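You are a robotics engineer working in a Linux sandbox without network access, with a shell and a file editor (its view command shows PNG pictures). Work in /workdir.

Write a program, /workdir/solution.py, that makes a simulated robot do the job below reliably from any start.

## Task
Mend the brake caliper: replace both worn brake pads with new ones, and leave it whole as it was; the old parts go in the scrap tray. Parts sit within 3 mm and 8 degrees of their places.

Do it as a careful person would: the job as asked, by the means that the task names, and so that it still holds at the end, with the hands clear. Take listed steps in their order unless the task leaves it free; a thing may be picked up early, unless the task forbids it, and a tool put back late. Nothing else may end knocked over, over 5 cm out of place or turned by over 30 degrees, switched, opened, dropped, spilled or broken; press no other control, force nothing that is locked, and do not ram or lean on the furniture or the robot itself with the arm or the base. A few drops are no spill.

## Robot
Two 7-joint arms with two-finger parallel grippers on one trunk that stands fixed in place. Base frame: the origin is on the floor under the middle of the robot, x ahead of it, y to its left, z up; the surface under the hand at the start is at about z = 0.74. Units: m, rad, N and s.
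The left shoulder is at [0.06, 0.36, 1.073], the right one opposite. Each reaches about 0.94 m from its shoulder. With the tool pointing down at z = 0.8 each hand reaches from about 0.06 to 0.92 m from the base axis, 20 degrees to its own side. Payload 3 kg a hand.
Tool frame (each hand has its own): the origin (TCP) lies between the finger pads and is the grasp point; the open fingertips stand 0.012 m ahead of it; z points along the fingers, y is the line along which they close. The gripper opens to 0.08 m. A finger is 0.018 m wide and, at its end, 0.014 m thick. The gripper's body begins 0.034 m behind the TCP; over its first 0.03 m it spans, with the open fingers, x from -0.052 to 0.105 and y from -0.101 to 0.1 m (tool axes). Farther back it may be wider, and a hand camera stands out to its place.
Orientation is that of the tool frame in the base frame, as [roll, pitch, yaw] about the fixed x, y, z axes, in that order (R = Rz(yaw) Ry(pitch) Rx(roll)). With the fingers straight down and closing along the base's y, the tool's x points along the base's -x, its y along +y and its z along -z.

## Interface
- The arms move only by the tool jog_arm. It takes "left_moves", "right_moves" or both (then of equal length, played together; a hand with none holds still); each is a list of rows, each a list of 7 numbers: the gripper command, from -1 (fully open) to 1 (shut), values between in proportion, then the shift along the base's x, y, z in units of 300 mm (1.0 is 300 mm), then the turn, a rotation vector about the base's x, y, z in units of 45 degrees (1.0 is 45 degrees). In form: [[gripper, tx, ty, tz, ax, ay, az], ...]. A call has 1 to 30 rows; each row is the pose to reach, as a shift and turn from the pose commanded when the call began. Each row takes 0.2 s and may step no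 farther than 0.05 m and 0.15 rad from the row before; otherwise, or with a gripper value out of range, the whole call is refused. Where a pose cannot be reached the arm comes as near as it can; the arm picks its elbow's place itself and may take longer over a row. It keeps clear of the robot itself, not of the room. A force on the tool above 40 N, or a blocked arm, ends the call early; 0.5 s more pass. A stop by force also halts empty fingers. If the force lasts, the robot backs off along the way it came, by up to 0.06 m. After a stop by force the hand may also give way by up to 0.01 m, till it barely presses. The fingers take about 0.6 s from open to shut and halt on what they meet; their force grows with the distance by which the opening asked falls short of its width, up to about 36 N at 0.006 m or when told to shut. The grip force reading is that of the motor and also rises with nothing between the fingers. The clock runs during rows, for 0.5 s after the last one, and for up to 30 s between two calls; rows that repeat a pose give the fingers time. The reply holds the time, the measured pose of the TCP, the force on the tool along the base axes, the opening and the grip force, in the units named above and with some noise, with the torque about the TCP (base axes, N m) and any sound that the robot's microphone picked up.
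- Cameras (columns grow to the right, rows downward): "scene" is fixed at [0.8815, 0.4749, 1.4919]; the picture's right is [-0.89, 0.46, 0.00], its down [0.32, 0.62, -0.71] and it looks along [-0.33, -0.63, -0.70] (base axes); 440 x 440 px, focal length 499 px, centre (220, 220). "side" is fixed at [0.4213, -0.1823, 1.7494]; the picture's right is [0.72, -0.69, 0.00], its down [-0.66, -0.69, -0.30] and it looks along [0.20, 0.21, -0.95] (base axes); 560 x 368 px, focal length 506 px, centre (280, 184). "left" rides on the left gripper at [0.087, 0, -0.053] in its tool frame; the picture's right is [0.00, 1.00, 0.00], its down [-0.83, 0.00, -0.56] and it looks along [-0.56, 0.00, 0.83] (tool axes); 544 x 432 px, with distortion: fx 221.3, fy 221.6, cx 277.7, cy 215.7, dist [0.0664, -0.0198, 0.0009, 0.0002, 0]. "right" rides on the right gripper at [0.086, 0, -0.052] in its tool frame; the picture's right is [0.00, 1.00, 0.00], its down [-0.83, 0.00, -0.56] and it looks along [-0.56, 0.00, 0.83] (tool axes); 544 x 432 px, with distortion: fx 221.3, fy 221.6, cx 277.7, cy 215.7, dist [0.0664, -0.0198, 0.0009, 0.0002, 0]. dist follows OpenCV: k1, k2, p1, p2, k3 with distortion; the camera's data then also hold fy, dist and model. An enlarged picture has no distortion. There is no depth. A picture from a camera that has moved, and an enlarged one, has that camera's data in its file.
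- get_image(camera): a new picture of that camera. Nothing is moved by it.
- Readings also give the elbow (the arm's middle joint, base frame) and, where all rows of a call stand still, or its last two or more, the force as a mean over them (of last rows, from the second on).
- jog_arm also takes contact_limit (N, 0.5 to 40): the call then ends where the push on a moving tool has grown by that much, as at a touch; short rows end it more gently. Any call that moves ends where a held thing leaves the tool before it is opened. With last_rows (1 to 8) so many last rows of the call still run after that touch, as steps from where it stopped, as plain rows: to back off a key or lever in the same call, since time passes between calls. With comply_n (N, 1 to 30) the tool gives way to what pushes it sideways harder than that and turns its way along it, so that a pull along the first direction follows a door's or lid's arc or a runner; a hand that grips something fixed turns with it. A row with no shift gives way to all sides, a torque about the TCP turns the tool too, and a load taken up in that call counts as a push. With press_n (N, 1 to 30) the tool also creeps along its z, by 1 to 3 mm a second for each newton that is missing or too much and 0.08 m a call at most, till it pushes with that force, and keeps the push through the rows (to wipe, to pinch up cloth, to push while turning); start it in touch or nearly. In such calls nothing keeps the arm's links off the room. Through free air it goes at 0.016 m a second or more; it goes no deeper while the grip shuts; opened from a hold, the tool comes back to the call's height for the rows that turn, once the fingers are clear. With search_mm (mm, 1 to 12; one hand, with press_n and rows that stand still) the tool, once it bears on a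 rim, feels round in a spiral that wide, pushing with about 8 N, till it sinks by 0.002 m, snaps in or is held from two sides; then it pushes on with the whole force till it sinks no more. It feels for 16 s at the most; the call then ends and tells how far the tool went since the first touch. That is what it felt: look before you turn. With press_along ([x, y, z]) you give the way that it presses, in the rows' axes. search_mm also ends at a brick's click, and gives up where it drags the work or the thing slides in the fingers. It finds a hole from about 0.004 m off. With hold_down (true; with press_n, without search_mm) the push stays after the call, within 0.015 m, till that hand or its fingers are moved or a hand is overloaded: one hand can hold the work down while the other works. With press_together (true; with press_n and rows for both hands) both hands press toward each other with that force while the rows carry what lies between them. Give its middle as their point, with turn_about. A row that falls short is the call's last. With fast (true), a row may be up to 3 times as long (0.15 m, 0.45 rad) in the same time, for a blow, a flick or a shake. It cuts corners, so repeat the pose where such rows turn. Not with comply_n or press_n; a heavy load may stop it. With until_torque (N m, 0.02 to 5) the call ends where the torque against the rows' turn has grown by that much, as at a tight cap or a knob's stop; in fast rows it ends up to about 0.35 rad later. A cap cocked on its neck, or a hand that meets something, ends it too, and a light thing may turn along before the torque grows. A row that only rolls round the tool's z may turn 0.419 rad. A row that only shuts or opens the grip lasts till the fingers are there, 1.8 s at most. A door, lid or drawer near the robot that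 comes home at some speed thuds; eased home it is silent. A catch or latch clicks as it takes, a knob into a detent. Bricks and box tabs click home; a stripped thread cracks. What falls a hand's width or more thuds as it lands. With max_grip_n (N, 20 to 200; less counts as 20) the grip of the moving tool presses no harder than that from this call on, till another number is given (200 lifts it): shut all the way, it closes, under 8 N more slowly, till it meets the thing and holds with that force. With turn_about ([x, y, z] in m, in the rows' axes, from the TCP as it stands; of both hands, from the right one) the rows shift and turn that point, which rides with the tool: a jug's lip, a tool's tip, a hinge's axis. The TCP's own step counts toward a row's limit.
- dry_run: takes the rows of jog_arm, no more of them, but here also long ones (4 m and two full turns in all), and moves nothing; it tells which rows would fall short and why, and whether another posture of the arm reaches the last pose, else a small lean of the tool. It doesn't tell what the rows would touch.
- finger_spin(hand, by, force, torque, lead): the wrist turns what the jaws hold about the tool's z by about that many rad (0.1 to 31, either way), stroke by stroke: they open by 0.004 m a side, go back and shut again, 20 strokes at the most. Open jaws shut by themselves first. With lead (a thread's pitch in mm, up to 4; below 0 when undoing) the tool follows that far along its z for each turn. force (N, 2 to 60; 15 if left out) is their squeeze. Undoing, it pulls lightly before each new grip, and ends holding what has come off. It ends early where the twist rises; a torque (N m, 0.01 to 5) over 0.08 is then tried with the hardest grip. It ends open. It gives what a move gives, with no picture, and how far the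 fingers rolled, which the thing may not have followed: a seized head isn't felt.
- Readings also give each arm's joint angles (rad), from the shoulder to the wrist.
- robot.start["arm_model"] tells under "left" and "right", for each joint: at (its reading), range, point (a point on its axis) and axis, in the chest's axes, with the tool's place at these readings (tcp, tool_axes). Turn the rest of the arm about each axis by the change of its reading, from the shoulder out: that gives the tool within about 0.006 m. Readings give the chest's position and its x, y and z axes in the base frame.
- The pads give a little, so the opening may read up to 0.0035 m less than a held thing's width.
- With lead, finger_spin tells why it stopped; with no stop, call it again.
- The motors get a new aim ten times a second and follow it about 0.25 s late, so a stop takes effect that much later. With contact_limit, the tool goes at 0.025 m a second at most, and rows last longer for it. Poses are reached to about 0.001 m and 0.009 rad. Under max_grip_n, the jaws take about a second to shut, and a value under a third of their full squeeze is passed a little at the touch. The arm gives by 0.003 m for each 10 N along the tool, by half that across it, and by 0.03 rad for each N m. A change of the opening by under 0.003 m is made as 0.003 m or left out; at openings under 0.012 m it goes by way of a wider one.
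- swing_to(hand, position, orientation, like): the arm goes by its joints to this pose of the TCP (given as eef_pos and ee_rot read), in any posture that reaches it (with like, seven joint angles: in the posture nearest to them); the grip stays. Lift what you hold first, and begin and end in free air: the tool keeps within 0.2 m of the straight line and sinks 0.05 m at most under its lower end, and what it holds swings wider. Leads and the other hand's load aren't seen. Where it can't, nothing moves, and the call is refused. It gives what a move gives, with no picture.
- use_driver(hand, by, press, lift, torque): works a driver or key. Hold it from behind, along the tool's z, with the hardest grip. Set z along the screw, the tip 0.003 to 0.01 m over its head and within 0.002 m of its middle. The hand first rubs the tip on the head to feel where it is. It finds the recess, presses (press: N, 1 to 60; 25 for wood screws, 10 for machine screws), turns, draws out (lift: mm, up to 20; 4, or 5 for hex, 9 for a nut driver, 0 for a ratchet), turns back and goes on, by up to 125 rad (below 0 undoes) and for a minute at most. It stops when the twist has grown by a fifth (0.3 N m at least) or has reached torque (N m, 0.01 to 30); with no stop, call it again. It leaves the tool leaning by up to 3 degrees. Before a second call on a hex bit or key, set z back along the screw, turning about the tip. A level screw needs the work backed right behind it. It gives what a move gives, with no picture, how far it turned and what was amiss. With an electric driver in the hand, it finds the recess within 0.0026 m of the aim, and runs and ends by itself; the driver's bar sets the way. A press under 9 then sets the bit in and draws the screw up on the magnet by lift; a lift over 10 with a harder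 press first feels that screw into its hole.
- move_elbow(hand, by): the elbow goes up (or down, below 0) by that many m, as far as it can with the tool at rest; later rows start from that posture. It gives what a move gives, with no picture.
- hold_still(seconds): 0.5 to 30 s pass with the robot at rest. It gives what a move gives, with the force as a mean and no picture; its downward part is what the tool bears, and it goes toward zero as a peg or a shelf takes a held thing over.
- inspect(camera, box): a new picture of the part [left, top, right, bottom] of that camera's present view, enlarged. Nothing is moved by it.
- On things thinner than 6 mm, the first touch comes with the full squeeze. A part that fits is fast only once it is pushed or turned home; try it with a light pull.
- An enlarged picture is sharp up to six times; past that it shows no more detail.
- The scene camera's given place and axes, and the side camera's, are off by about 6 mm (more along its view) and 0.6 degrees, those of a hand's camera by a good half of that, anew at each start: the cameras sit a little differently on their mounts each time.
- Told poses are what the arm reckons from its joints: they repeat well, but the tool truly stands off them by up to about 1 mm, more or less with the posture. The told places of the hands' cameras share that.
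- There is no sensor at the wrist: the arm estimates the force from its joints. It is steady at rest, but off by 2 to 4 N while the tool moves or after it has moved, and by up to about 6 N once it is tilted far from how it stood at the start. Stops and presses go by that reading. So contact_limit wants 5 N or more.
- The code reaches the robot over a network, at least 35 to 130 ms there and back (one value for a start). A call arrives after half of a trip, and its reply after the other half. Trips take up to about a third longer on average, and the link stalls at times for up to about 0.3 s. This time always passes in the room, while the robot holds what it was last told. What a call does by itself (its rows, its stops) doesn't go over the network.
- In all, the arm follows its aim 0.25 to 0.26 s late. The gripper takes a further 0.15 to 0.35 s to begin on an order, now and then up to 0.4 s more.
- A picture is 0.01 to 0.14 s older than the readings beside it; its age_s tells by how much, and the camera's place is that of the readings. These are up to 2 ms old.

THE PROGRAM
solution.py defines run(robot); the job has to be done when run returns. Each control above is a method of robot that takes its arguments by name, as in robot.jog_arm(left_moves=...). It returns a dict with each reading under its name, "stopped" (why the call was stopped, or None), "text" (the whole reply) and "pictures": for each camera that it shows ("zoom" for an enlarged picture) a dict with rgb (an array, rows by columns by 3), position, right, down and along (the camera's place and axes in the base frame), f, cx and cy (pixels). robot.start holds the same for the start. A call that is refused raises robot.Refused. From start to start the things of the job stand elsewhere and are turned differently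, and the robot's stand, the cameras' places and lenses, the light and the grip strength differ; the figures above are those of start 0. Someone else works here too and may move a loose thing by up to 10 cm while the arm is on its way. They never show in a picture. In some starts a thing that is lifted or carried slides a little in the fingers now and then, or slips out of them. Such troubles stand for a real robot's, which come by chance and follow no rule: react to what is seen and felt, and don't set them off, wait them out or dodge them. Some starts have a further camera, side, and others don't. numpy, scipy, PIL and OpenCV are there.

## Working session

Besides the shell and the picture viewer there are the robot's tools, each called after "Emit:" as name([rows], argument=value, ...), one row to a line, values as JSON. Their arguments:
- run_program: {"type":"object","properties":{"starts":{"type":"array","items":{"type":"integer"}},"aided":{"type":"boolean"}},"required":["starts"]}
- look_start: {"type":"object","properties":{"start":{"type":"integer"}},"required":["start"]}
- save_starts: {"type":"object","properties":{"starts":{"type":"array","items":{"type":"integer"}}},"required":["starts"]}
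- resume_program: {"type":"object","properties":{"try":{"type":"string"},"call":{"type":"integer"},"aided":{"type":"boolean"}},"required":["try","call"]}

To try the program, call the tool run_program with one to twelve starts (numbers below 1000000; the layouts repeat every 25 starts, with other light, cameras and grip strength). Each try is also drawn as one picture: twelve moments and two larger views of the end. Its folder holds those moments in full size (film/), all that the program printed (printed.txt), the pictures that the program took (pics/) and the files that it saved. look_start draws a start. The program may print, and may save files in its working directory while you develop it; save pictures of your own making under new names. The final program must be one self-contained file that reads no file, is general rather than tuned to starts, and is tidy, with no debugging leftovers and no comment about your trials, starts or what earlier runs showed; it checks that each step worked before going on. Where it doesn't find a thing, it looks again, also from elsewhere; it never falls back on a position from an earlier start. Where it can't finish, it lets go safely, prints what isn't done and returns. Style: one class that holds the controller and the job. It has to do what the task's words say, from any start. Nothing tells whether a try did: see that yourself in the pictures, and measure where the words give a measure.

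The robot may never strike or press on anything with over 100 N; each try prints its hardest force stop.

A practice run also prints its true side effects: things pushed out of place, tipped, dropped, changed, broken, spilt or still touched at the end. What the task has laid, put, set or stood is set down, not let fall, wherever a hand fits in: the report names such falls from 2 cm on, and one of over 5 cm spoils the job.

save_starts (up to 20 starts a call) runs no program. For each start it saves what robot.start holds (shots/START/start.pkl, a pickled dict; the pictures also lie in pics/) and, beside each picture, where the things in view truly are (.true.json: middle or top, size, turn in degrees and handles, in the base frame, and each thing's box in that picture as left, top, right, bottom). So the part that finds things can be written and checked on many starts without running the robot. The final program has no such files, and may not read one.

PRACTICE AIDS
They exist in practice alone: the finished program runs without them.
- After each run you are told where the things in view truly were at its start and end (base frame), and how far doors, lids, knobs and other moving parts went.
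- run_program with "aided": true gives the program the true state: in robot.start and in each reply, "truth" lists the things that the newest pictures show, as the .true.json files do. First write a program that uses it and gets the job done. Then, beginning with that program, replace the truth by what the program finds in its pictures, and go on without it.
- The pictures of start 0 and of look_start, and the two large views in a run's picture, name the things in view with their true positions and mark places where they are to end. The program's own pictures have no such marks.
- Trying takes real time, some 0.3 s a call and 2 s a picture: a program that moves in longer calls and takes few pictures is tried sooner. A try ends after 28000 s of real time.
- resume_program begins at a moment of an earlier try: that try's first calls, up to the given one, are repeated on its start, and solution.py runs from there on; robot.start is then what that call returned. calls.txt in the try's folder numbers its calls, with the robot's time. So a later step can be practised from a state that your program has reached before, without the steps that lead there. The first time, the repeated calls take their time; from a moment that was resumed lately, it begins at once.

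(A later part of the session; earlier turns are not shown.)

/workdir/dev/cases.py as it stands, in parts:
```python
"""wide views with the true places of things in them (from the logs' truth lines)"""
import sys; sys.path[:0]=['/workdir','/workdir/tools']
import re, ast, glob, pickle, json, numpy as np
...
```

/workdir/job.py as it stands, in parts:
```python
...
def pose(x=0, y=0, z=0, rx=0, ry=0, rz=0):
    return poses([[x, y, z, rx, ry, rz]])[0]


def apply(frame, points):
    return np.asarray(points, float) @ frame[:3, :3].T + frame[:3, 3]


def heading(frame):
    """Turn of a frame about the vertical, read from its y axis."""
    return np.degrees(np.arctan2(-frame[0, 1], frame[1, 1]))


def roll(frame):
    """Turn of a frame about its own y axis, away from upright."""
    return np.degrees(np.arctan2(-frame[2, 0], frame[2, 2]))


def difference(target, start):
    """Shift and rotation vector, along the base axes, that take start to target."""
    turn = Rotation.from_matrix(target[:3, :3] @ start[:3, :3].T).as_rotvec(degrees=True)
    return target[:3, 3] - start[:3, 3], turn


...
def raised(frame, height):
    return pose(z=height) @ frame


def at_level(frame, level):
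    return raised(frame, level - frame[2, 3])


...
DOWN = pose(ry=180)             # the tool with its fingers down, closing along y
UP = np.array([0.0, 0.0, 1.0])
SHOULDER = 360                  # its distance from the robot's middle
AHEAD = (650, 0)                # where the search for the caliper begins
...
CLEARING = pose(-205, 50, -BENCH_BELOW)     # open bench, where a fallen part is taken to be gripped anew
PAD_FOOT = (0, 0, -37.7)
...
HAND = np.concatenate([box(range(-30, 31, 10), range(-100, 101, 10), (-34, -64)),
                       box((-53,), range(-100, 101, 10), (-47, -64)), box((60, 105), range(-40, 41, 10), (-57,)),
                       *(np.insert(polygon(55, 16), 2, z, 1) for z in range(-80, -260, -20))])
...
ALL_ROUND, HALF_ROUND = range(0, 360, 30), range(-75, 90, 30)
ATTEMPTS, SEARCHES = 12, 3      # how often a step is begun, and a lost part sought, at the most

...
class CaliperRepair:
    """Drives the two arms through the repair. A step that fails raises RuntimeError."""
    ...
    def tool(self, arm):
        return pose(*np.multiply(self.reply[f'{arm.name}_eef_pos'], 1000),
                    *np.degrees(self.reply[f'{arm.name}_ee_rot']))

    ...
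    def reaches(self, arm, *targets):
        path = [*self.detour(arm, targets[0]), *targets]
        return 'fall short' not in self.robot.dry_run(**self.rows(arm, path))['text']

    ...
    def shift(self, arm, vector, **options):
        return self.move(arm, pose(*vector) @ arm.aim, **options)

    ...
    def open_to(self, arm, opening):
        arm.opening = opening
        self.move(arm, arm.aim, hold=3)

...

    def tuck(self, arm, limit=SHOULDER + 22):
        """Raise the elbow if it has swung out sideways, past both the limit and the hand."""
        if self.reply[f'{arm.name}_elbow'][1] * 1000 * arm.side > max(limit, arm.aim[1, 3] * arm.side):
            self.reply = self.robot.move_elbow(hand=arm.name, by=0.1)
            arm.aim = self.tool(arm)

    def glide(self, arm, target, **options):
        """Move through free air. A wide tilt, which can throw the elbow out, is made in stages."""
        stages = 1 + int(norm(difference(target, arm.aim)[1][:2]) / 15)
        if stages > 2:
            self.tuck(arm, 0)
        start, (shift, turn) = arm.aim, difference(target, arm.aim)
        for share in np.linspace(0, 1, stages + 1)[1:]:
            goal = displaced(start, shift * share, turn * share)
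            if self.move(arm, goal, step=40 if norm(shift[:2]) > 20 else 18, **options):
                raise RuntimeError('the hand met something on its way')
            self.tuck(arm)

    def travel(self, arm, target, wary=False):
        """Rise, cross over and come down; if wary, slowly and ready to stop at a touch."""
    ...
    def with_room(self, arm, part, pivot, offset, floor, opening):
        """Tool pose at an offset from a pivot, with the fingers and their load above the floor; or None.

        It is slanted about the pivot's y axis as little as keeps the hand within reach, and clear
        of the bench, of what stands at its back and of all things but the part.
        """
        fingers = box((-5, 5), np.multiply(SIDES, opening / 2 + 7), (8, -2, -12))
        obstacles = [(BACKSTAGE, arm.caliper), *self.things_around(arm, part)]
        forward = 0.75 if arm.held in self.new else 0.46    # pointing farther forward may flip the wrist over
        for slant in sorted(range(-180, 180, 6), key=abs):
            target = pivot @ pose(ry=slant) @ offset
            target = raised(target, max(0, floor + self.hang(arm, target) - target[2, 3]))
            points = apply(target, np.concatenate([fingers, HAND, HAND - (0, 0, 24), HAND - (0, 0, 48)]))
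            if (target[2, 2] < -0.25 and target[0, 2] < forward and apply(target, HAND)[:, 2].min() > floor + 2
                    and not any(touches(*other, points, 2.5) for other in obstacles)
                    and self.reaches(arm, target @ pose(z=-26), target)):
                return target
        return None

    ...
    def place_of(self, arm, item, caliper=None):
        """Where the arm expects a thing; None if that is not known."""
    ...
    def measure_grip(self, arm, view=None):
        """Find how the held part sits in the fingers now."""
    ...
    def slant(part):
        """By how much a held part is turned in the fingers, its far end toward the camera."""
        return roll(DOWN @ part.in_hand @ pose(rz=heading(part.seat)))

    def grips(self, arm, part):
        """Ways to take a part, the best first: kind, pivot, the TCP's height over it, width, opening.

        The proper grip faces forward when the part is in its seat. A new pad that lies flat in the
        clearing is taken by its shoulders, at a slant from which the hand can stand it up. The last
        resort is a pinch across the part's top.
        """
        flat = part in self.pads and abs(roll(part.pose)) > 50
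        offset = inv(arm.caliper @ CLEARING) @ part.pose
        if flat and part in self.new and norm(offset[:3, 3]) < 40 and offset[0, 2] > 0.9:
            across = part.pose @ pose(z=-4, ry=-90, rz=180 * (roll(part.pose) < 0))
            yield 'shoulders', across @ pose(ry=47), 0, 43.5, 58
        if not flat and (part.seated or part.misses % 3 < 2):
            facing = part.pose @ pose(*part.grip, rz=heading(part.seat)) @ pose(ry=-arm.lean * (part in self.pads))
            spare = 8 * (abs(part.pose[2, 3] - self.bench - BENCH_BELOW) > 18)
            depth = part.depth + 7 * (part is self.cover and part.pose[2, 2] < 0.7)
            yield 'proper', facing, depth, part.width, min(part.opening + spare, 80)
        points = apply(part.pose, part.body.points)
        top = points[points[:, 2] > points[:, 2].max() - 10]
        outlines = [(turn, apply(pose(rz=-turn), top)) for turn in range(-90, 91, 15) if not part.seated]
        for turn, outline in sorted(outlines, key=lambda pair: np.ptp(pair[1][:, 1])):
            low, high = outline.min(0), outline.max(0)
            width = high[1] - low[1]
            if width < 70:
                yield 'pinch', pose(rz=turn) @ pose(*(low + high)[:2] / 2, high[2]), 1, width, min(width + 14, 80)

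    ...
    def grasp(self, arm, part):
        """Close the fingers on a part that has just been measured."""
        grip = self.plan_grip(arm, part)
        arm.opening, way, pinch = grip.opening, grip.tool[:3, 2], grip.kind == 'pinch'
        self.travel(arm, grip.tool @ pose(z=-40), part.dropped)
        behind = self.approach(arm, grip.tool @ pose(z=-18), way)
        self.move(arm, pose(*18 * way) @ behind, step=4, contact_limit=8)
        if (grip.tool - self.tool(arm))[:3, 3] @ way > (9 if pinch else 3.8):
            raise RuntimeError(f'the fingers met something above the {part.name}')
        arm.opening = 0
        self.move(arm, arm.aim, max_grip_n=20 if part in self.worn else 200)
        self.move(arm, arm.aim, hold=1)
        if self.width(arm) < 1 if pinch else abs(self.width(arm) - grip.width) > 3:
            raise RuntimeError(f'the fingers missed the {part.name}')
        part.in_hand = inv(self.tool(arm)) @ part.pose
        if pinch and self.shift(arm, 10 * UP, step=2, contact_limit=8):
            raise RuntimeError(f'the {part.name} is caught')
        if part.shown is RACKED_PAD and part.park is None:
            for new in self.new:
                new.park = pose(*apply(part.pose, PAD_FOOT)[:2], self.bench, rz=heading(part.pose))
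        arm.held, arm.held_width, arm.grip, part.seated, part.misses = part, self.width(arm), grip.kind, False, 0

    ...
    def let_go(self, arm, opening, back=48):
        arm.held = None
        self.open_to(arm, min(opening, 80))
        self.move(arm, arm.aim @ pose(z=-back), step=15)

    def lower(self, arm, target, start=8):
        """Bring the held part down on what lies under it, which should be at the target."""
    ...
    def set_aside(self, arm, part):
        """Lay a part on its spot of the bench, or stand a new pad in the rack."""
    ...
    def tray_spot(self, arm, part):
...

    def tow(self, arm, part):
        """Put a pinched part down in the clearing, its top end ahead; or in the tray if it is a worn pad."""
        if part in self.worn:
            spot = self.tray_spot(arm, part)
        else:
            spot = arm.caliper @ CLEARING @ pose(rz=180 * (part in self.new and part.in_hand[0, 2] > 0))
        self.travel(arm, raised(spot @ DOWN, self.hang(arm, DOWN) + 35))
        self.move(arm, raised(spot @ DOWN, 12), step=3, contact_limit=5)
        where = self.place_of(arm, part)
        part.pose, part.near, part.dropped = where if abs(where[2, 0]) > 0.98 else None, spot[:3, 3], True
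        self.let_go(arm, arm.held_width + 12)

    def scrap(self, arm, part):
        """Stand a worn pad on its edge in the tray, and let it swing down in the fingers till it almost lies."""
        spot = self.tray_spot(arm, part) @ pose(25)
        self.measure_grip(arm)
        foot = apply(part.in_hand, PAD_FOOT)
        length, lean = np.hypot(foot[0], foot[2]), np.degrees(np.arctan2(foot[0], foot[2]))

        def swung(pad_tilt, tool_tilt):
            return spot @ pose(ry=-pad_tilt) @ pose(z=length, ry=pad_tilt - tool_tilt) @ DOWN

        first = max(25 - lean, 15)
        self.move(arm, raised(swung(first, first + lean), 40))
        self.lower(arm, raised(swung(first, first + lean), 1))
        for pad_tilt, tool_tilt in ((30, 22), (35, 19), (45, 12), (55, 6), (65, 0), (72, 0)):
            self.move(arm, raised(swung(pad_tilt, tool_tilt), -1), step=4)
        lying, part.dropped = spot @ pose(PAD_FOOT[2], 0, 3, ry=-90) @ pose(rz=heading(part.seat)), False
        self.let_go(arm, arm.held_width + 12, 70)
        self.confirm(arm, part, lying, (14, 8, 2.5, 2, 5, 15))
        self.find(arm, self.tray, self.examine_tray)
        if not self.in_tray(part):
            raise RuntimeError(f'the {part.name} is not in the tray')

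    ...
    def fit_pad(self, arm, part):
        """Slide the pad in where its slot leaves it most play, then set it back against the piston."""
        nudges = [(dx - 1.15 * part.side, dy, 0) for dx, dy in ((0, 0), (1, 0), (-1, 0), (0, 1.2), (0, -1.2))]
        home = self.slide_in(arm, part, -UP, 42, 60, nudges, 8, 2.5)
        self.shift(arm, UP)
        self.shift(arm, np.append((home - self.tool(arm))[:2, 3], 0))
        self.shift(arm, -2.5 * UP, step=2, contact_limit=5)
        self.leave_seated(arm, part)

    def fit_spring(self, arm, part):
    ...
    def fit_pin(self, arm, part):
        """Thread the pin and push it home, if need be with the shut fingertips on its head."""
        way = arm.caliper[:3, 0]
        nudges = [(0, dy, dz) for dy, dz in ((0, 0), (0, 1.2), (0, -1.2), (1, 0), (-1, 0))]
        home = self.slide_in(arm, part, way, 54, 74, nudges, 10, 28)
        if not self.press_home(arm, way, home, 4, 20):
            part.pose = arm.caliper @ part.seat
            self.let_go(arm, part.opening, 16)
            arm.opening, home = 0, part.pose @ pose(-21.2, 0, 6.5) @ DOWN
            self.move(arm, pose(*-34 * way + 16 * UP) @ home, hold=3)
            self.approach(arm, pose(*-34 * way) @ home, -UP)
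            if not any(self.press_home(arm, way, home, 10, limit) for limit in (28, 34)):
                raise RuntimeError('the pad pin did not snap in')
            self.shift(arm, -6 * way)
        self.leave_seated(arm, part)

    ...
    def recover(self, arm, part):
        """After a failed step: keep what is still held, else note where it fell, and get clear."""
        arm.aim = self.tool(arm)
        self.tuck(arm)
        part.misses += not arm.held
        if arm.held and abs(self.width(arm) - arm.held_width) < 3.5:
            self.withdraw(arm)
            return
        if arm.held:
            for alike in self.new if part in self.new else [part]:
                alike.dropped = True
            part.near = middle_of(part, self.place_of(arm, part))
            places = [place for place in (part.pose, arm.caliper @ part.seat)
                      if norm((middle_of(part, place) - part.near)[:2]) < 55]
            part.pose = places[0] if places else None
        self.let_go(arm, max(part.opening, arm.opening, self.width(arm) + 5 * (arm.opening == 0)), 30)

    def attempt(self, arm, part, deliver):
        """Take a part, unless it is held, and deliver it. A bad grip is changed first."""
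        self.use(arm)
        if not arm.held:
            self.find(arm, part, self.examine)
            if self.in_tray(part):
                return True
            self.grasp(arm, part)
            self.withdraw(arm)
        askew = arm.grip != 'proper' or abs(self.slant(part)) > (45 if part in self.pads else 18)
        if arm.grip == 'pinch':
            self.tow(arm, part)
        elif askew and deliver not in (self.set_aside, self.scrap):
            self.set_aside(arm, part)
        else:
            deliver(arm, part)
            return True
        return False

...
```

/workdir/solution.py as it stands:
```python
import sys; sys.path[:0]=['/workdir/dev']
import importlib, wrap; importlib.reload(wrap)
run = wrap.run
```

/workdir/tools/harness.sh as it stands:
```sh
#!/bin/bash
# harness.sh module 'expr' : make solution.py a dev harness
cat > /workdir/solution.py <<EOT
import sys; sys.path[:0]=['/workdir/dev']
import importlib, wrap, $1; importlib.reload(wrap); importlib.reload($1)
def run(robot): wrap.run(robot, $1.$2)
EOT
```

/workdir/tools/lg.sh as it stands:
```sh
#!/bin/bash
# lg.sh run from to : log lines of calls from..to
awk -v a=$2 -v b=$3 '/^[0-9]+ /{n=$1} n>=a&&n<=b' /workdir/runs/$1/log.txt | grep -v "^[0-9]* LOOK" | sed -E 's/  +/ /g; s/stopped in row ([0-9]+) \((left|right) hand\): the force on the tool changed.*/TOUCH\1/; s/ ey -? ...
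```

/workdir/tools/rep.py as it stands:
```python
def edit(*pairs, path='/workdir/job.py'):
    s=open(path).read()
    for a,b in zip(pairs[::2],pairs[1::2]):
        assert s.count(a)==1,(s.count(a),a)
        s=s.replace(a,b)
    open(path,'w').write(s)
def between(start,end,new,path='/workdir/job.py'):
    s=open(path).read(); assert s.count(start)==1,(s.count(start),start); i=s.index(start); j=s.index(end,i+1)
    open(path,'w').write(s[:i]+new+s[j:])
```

```bash
cd /workdir; grep -E "^22[6-9] " runs/038_start127/log.txt | sed -E 's/.*ey/ey/' | cut -c1-260; cat > /tmp/p.py <<'E'
import sys; sys.path[:0]=['/workdir/tools']
from rep import *
between('''    def tuck(self, arm''','''        start, (shift, turn) = arm.aim''','''    def lift_elbow(self, arm, height):
        self.reply = self.robot.move_elbow(hand=arm.name, by=height / 1000)
        arm.aim = self.tool(arm)

    def mind_elbow(self, arm):
        """Raise an elbow that has swung out sideways; let one that lies inward down to ease a bent-back wrist."""
        elbow, hand = self.reply[f'{arm.name}_elbow'][1] * 1000 * arm.side, arm.aim[1, 3] * arm.side
        if elbow > max(SHOULDER + 22, hand):
            self.lift_elbow(arm, 100)
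        elif elbow < hand + 20 and self.reply[f'{arm.name}_joint angles'][5] < -0.3:
            self.lift_elbow(arm, -25)

    def glide(self, arm, target, **options):
        """Move through free air. A wide tilt, which can throw the elbow out, is made in stages."""
        stages = 1 + int(norm(difference(target, arm.aim)[1][:2]) / 15)
        if stages > 2:
            self.lift_elbow(arm, 100)
''')
s=open('/workdir/job.py').read().replace('self.tuck(arm)','self.mind_elbow(arm)'); open('/workdir/job.py','w').write(s)
edit('''        forward = 0.75 if arm.held in self.new else 0.46    # pointing farther forward may flip the wrist over
''','''        racking = arm.held in self.new
        forward = 0.75 if racking else 0.46     # pointing farther forward may flip the wrist over
''',"and self.reaches(arm, target @ pose(z=-26), target)):","and (racking or self.reaches(arm, target @ pose(z=-26), target))):",
'''        arm.held = None
        self.open_to(arm, min(opening, 80))
''','''        if arm.held:
            arm.held.pose, arm.held.shown, arm.held = self.place_of(arm, arm.held), arm.held.body, None
        self.open_to(arm, min(opening, 80))
''',
'''        where = self.place_of(arm, part)
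        part.pose, part.near, part.dropped = where if abs(where[2, 0]) > 0.98 else None, spot[:3, 3], True
        self.let_go(arm, arm.held_width + 12)
''','''        part.near, part.dropped = spot[:3, 3], True
        self.let_go(arm, arm.held_width + 12)
        if abs(part.pose[2, 0]) < 0.98:
            part.pose = None
''',
'''            part.pose = places[0] if places else None
''','''            part.pose, arm.held = places[0] if places else None, None
''',
'''            part.pose = arm.caliper @ part.seat
            self.let_go(arm, part.opening, 16)
''','''            self.let_go(arm, part.opening, 16)
            part.pose = arm.caliper @ part.seat
''')
E
python3 /tmp/p.py; awk 'length>120{print FILENAME": "FNR}' job.py; python3 -c "import job"
cat > dev/elbow.py <<'E'
import numpy as np
def tweak(J, spy):
    s=J.CaliperRepair(spy); a=s.left; pose,DOWN=J.pose,J.DOWN
    s.travel(s.right,pose(450,-250,1040)@DOWN)
    rec=[]; mv=s.move
    def move(*x,**k):
        r=mv(*x,**k); rec.append(s.reply['left_elbow'][1]); return r
    s.move=move
    for C in ((605,-60),(605,-10),(605,40),(605,90),(655,40),(655,90)):
      out=[]
      for dy in (201,269):
        s.glide(a,pose(C[0]-200,C[1]+50,900)@DOWN); s.glide(a,pose(C[0]-200,C[1]+50,873,ry=47)@DOWN); rec.clear()
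        top=pose(C[0]-35,C[1]+dy,873,ry=-43)@DOWN; end=J.at_level(top,812 if C[0]<610 else 850); err=''
        try:
            s.glide(a,pose(C[0]-125,C[1]+dy,873,ry=-43)@DOWN); s.glide(a,top); s.glide(a,end)
            if C[0]<610: end=J.raised(end,-28); s.move(a,end,step=10)
        except Exception as e: err=str(e)[:80]
        out.append('max %.2f min %.2f j56 %s off %.0f %s'%(max(rec),min(rec),np.round(s.reply['left_joint angles'][4:6],2).tolist(),np.linalg.norm(J.difference(end,s.tool(a))),err))
        s.glide(a,top); s.glide(a,pose(C[0]-35,C[1]+dy,900)@DOWN)
      print(C,*out)
E
tools/harness.sh elbow tweak
```

```text
ey 0.20 
ey 0.20 
ey 0.20 stopped in row 3 (left hand): the force on the tool passed its limit at 47 N (the readings are from after the 
ey 0.20 
```

Emit:
run_program(starts=[7])

```text
start 7: the program ran to its end; ended at 91 s after 67 calls; force stops 0; side effects: none; picture: runs/039_start7/film.png
truly, at the start (base frame, m): new brake pad middle [0.629, 0.359, 0.776], turned -90.0 degrees; new brake pad middle [0.629, 0.291, 0.776], turned -90.0 degrees; dust cover middle [0.655, 0.09, 0.828], turned -90.0 degrees; scrap tray top [0.645, -0.175, 0.744], turned -90.0 degrees; scrap tray middle [0.645, -0.175, 0.754], turned -90.0 degrees; leaflet middle [0.916, 0.025, 0.873], turned -102.0 degrees
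truly, at the end (base frame, m): new brake pad middle [0.629, 0.359, 0.776], turned -90.0 degrees; new brake pad middle [0.629, 0.291, 0.776], turned -90.0 degrees; dust cover middle [0.655, 0.09, 0.828], turned -90.0 degrees; scrap tray top [0.645, -0.175, 0.744], turned -90.0 degrees; scrap tray middle [0.645, -0.175, 0.754], turned -90.0 degrees; black plug middle [0.527, -0.485, 0.746], turned -180.0 degrees; blue plug middle [0.459, -0.5, 0.746], turned -180.0 degrees; yellow plug middle [0.597, -0.495, 0.746], turned -180.0 degrees; leaflet middle [0.916, 0.025, 0.873], turned -102.0 degrees
(605, -60) max 0.30 min 0.08 j56 [-0.25, -0.57] off 1  max 0.57 min 0.23 j56 [-2.46, 0.83] off 0 
, in glide
    if self.move(arm, goal, step=40 if norm(shift[:2]) > 20 else 18, **options):
       ~~~~~~~~~^^^^^^^^^^^^^^^^^^^^^^^^^^^^^^^^^^^^^^^^^^^^^^^^^^^^^^^^^^^^^^^
  File "/workdir/dev/elbow.py", line 7, in move
    r=mv(*x,**k); rec.append(s.reply['left_elbow'][1]); return r
  File "/workdir/job.py", line 560, in move
    raise RuntimeError(stopped)
RuntimeError: stopped in row 3 (left hand): the arm was blocked (forearm on something outside); the commanded pose is now the measured one
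```

```bash
cd /workdir; tools/lg.sh 039_start7 1 70 400 >/dev/null; sed -E 's/  +/ /g; s/ F \[.*g [0-9]+//; s/ t [0-9.]+//; s/left hand out of reach.*/OOR/' runs/039_start7/log.txt | awk '$1>=5 && $1<=67' | sed -E 's/\.[0-9]? / /g' | awk '{printf "%s %s%s x%s y%s z%s p%s e%s %s; ", $1,($2~/lift/?"LIFT":""),"",$4,$5,$6,$8,$(NF-($NF=="OOR")),($NF=="OOR"?"!":"")}' | cut -c1-2600
```

```text
5  x-9 y886 z0 p-0.1] e0.28 ; 6  x-10 y879 z-0 p-0.4] e0.28 ; 7  x-10 y872 z-0 p-0.2] e0.28 ; 8  x-10 y872 z0 p-0.1] e0.27 !; 9  x11 y872 z-0 p-0.3] e0.28 ; 10  x32 y872 z-0 p-0 e0.28 ; 11  x54 y872 z-0 p0 e0.29 ; 12  x76 y872 z-0 p0 e0.30 ; 13  x97 y873 z0 p-0 e0.30 ; 14  x119 y872 z-0 p0.4] e0.30 ; 15  x140 y873 z-0 p-0.1] e0.12 ; 16 LIFT x[480 y140 z873 p-43 e0.10 ; 17  x141 y873 z-0 p0.3] e0.11 ; 18 LIFT x[569 y141 z873 p-42 e0.09 ; 19  x140 y812 z-0 p0.3] e0.08 ; 20 LIFT x[570 y140 z812 p-42 e0.08 !; 21  x140 y783 z0 p-0.7] e0.09 ; 22  x141 y872 z0 p-0.7] e0.13 ; 23 LIFT x[570 y141 z872 p-42 e0.11 ; 24  x141 y872 z0 p-0.7] e0.20 !; 25  x141 y881 z0 p-0.5] e0.17 ; 26  x140 y890 z0 p-0 e0.17 ; 27  x140 y900 z0 p-0.1] e0.17 ; 28  x-10 y900 z0 p-0 e0.18 ; 29  x-10 y900 z0 p-0.1] e0.24 !; 30  x-10 y893 z0 p0.2] e0.23 ; 31  x-9 y886 z-0 p-0 e0.21 ; 32  x-10 y879 z0 p0.1] e0.19 ; 33  x-10 y872 z-0 p-0.1] e0.18 ; 34  x-9 y872 z-0 p0.1] e0.20 !; 35  x26 y872 z-0 p0.4] e0.23 ; 36  x62 y873 z-0 p0.3] e0.26 ; 37  x99 y873 z0 p0.1] e0.28 ; 38  x135 y872 z0 p0.3] e0.30 ; 39  x171 y873 z-0 p0.5] e0.29 ; 40  x208 y874 z0 p-0 e0.53 ; 41 LIFT x[480 y209 z872 p-43 e0.53 !; 42  x208 y872 z-0 p0.2] e0.57 ; 43 LIFT x[569 y208 z873 p-43 e0.47 !; 44  x209 y811 z0 p-0.4] e0.54 ; 45 LIFT x[570 y209 z811 p-43 e0.50 !; 46  x209 y783 z0 p0.2] e0.52 ; 47  x208 y873 z-0 p0.2] e0.56 ; 48 LIFT x[570 y208 z873 p-43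 e0.47 !; 49  x208 y872 z-0 p0.2] e0.47 !; 50  x209 y881 z-0 p0 e0.47 ; 51 LIFT x[569 y208 z882 p-28 e0.35 !; 52  x209 y890 z0 p-0.2] e0.36 ; 53  x209 y899 z0 p-0.3] e0.36 ; 54  x40 y900 z0 p0 e0.31 ; 55  x40 y899 z0 p-0.1] e0.31 !; 56  x40 y893 z-0 p-0.3] e0.31 ; 57  x39 y886 z0 p0.1] e0.32 ; 58  x40 y880 z-0 p-0.2] e0.33 ; 59  x39 y873 z-0 p-0.1] e0.33 ; 60  x40 y873 z-0 p-0 e0.29 !; 61  x65 y873 z-0 p0 e0.30 ; 62  x90 y873 z-0 p0.3] e0.31 ; 63  x115 y873 z0 p0.2] e0.31 ; 64  x140 y872 z-0 p-0.2] e0.32 ; 65  x165 y872 z0 p0.2] e0.33 ; 66  x165 y873 z0 p-0.2] eone ; 67  x171 y873 z0 p-0.3] eth ; 
```

```bash
cd /workdir; cat > /tmp/p.py <<'E'
import sys; sys.path[:0]=['/workdir/tools']
from rep import *
between('''    def lift_elbow(self, arm, height):''','''        start, (shift, turn) = arm.aim''','''    def mind_elbow(self, arm):
        """Raise the elbow if it has swung out sideways, past both the shoulder and the hand."""
        if self.reply[f'{arm.name}_elbow'][1] * 1000 * arm.side > max(SHOULDER[1] + 22, arm.aim[1, 3] * arm.side):
            self.reply = self.robot.move_elbow(hand=arm.name, by=0.1)
            arm.aim = self.tool(arm)

    def glide(self, arm, target, **options):
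        """Move through free air. A wide tilt, which can throw the elbow out, is made in stages."""
        stages = 1 + int(norm(difference(target, arm.aim)[1][:2]) / 15)
''')
edit("SHOULDER = 360                  # its distance from the robot's middle","SHOULDER = np.array([60, 360])  # the left one, seen from above",
'''        racking = arm.held in self.new
        forward = 0.75 if racking else 0.46     # pointing farther forward may flip the wrist over
''','''        outward = pivot[:2, 3] - SHOULDER * (1, arm.side)
        most = np.clip((norm(outward) - 340) / 450, 0.06, 0.46)    # pointing farther out would flip the wrist over
''',
'''            if (target[2, 2] < -0.25 and target[0, 2] < forward and apply(target, HAND)[:, 2].min() > floor + 2
''','''            if (target[2, 2] < -0.25 and target[:2, 2] @ outward < most * norm(outward)
                    and apply(target, HAND)[:, 2].min() > floor + 2
''',
"and (racking or self.reaches(arm, target @ pose(z=-26), target))):","and self.reaches(arm, target @ pose(z=-26), target)):",
"return roll(DOWN @ part.in_hand @ pose(rz=heading(part.seat)))","return np.degrees(np.arctan2(-part.in_hand[0, 2], -part.in_hand[2, 2]))",
"max_grip_n=20 if part in self.worn else 200)","max_grip_n=20 if part in self.worn or grip.kind == 'shoulders' else 200)",
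'''        self.shift(arm, -2.5 * UP, step=2, contact_limit=5)
        self.leave_seated''','''        self.shift(arm, -2.5 * UP, step=2, contact_limit=5)
        self.let_go(arm, arm.held_width + 3.5, 5)   # opened wider, the fingertips could wedge in the slot
        self.leave_seated''',
'''        askew = arm.grip != 'proper' or abs(self.slant(part)) > (45 if part in self.pads else 18)
        if arm.grip == 'pinch':
            self.tow(arm, part)
        elif askew and deliver not in (self.set_aside, self.scrap):
            self.set_aside(arm, part)
''','''        wanted = arm.lean * (part in self.pads and arm.grip == 'proper')
        askew = abs(self.slant(part) - wanted) > 18
        if arm.grip == 'pinch':
            self.tow(arm, part)
        elif askew and part in self.new:
            self.straighten(arm, part, wanted)
        elif (askew or arm.grip != 'proper') and deliver not in (self.set_aside, self.scrap):
            self.set_aside(arm, part)
''',
"ATTEMPTS, SEARCHES = 12, 3 ","ATTEMPTS, SEARCHES = 14, 3 ")
between('''    def scrap(self, arm, part):''','''        lying, part.dropped = spot''','''    def swing(self, arm, spot, hinge, tilts, depth):
        """Stand the held pad's foot on a spot and, pressing it down, turn it in the fingers about a hinge.

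        The hinge is given in the tool's frame. Tilts are pairs of angles for the pad and for the
        tool, toward the spot's -x; the first is how they meet the ground.
        """
        length = norm((apply(arm.held.in_hand, PAD_FOOT) - hinge)[::2])
        path = [spot @ pose(ry=-pad_tilt) @ pose(z=length, ry=pad_tilt - tool_tilt) @ DOWN @ pose(*-hinge)
                for pad_tilt, tool_tilt in tilts]
        self.travel(arm, raised(path[0], 40))
        self.lower(arm, raised(path[0], 1))
        for target in path[1:]:
            self.move(arm, raised(target, -depth), step=4)

    def straighten(self, arm, part, wanted):
        """Give a pad that is held askew the wanted slant in the fingers, working on the bare bench."""
        self.measure_grip(arm)
        slant, hinge = self.slant(part), apply(part.in_hand, part.grip if arm.grip == 'proper' else (0, 0, -7))
        way = np.sign(slant - wanted)
        leans = way * np.linspace(np.clip(42 - abs(slant), 0, 15), 20, 6)
        spot = arm.caliper @ CLEARING @ pose(rz=90 + 90 * way)
        self.swing(arm, spot, hinge, zip(leans, leans + np.linspace(slant, wanted, 6)), 3)
        part.in_hand = pose(*hinge, ry=wanted - slant) @ pose(*-hinge) @ part.in_hand
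        self.shift(arm, 25 * UP, step=8)
        self.measure_grip(arm)

    def scrap(self, arm, part):
        """Stand a worn pad on its edge in the tray, and let it swing down in the fingers till it almost lies."""
        spot = self.tray_spot(arm, part) @ pose(25)
        self.measure_grip(arm)
        lean = np.degrees(np.arctan2(*apply(part.in_hand, PAD_FOOT)[::2]))
        first = max(25 - lean, 15)
        tilts = (first, first + lean), (30, 22), (35, 19), (45, 12), (55, 6), (65, 0), (72, 0)
        self.swing(arm, spot, np.zeros(3), tilts, 1)
''')
edit("clearing is taken by its shoulders, at a slant from which the hand can stand it up.","clearing is taken by its shoulders, at a slant from which it can be stood on its foot.")
E
python3 /tmp/p.py; awk 'length>120{print FILENAME": "FNR}' job.py; python3 - <<'E'
import sys; sys.path[:0]=['/workdir']
from job import *
from types import SimpleNamespace as N
ih=inv(pose(ry=-43)@DOWN); p=N(in_hand=ih); s=CaliperRepair.slant(p); print(s)
p.in_hand=pose(ry=0-s)@ih; print(CaliperRepair.slant(p))
E
grep -n "def scrap" -A16 job.py | tail -9
```

```text
43.00000000000001
-5.030220158278769e-15
1070-        lying, part.dropped = spot @ pose(PAD_FOOT[2], 0, 3, ry=-90) @ pose(rz=heading(part.seat)), False
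1071-        self.let_go(arm, arm.held_width + 12, 70)
1072-        self.confirm(arm, part, lying, (14, 8, 2.5, 2, 5, 15))
1073-        self.find(arm, self.tray, self.examine_tray)
1074-        if not self.in_tray(part):
1075-            raise RuntimeError(f'the {part.name} is not in the tray')
1076-
1077-    def line_up(self, arm, part, way, distance):
1078-        """Hold a part at a distance from its seat, and measure it and the caliper in one picture."""
```

```bash
cd /workdir; wc -l job.py; cat tools/harness.sh; cat dev/drops.py; cat dev/sol_wrap.py
```

```text
1261 job.py
#!/bin/bash
# harness.sh module 'expr' : make solution.py a dev harness
cat > /workdir/solution.py <<EOT
import sys; sys.path[:0]=['/workdir/dev']
import importlib, wrap, $1; importlib.reload(wrap); importlib.reload($1)
def run(robot): wrap.run(robot, $1.$2)
EOT
"""dev: emulate a slip-out during each chosen carry; go on even if the job gives a part up
mode 'path': anywhere on the way; 'edge': on the leg to or from the caliper; 'far': on the leg at rack or tray"""
import numpy as np, time
from numpy.linalg import inv, norm
L=[650,450,600,600,600,600,550,600,450,650]
LIP={0:(46,62),9:(46,62),1:(90,110),8:(90,110),2:(44,52),7:(44,52)}
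def make(only, stop=10, attempts=8, modes=('path',), quiet=False):
  def tweak(J, spy):
    rng=np.random.default_rng(time.time_ns()%2**32); J.ATTEMPTS=attempts
    class T(J.CaliperRepair):
        k=-1; mode=None; tell=None
        def carry(s, arm, part, deliver):
            s.k+=1; s.mode=rng.choice(modes) if s.k in only else None; s.note=''; s.errs=[]; s.kinds=''
            if modes==('lip',) and s.k in only: s.mode='path'
            if s.mode=='far' and not 3<=s.k<=6: s.mode='edge'
            s.rest=rng.uniform(40,L[s.k])
            if modes==('lip',): s.rest=rng.uniform(*LIP.get(s.k,(60,100)))
            if s.k>=stop or getattr(part,'gone',0): return
            J.print=lambda *a:(spy.say('PRINT',*a),s.errs.append(str(a[0]).split(': ',1)[1].replace(part.name,'').replace('the ','')[:26]))
            n=spy.n
            try: super().carry(arm,part,deliver); res='ok'
            except RuntimeError:
                res='FAIL'; part.gone=1; part.seated=False; part.pose=None
                try: s.abandon(arm)
                except Exception as e: res+=str(e)[:30]
            e=[x for i,x in enumerate(s.errs) if x not in s.errs[:i] and 'emul' not in x]
            if (s.note or e) and not (quiet and res=='ok' and not e and s.kinds=='rr'): print(res,s.k,part.name.split()[-2:][part.name.endswith('pad')-1],f'[{n}-{spy.n}]',s.note,s.kinds,*(['|','; '.join(e)] if e else []))
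        def grasp(s,arm,part):
            super().grasp(arm,part); s.kinds+={'proper':'r','pinch':'P','shoulders':'S'}[arm.grip]
        def move(s, arm, target, step=40, hold=0, **o):
            if s.mode is None or not arm.held or arm.opening>0: return super().move(arm,target,step,hold,**o)
            sh,tu=J.difference(target,arm.aim); d=norm(sh); a=J.apply(inv(arm.caliper),arm.aim[:3,3]); f=None
            if modes==('lip',):
                want=rng.uniform(*LIP.get(s.k,(40,60)))
                if sh[0]<-20 and abs(a[1])<30 and step>10 and a[0]>-want>a[0]+sh[0]: f=(-want-a[0])/sh[0]
                if sh[0]>20 and abs(a[1])<30 and step>10 and a[0]<-want<a[0]+sh[0]: f=(-want-a[0])/sh[0]
            elif s.mode=='path':
                if s.rest>d: s.rest-=d
                else: f=s.rest/d
            elif abs(sh[0])>.9*d>20 and step>10 and (abs(a[1])<30)==(s.mode=='edge'):
                f=rng.uniform(0,.55) if sh[0]<0 else rng.uniform(0.1,.75); step=rng.uniform(8,25)
            if f is None: return super().move(arm,target,step,hold,**o)
            n=max(1,int(np.ceil(max(d/step,norm(tu)/7.5)))); s.mode=None; a0=arm.aim; part=arm.held
            if super().move(arm,J.displaced(a0,sh*f,tu*f),step,0,**o): return True
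            g=f if 'contact_limit' in o or modes==('lip',) else min(1,f+3/n)
            at=J.apply(inv(arm.caliper),J.middle_of(part,s.place_of(arm,part)))
            arm.held=None; arm.opening=min(80,arm.held_width+10)
            super().move(arm,J.displaced(a0,sh*g,tu*g),step,2); arm.opening=0; super().move(arm,arm.aim); arm.held=part
            spy.say('SLIP',part.name); s.tell=(part,at,arm.caliper); s.note='at %d %d %d'%tuple(at)
            raise RuntimeError('left the tool (emulated)')
        def look(s,arm,*a):
            v=super().look(arm,*a)
            if s.tell:
                part,at,C=s.tell; name=part.name if part not in s.pads else part.name.split()[1]+' brake pad'
                c=[(J.apply(inv(C),np.array(t['centre'])*1000),t) for t in spy.truth if t['name']==name and 'centre' in t]
                known=[J.apply(inv(C),J.middle_of(p)) for p in s.pads if p is not part and p.pose is not None]+([np.array([-27,269,-34])] if s.k==5 else [])
                c=[x for x in c if all(norm(x[0]-q)>9 for q in known)]
                if c:
                    p,t=min(c,key=lambda x:norm(x[0]-at)); s.note+=' > %d %d %d'%tuple(p)+f' y{t["yaw"]+90:.0f} t{t["tilt"]}'; s.tell=None
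            return v
    T(spy).work()
  return tweak
import sys; sys.path[:0]=['/workdir/dev']
import importlib, wrap; importlib.reload(wrap)
run = wrap.run
```

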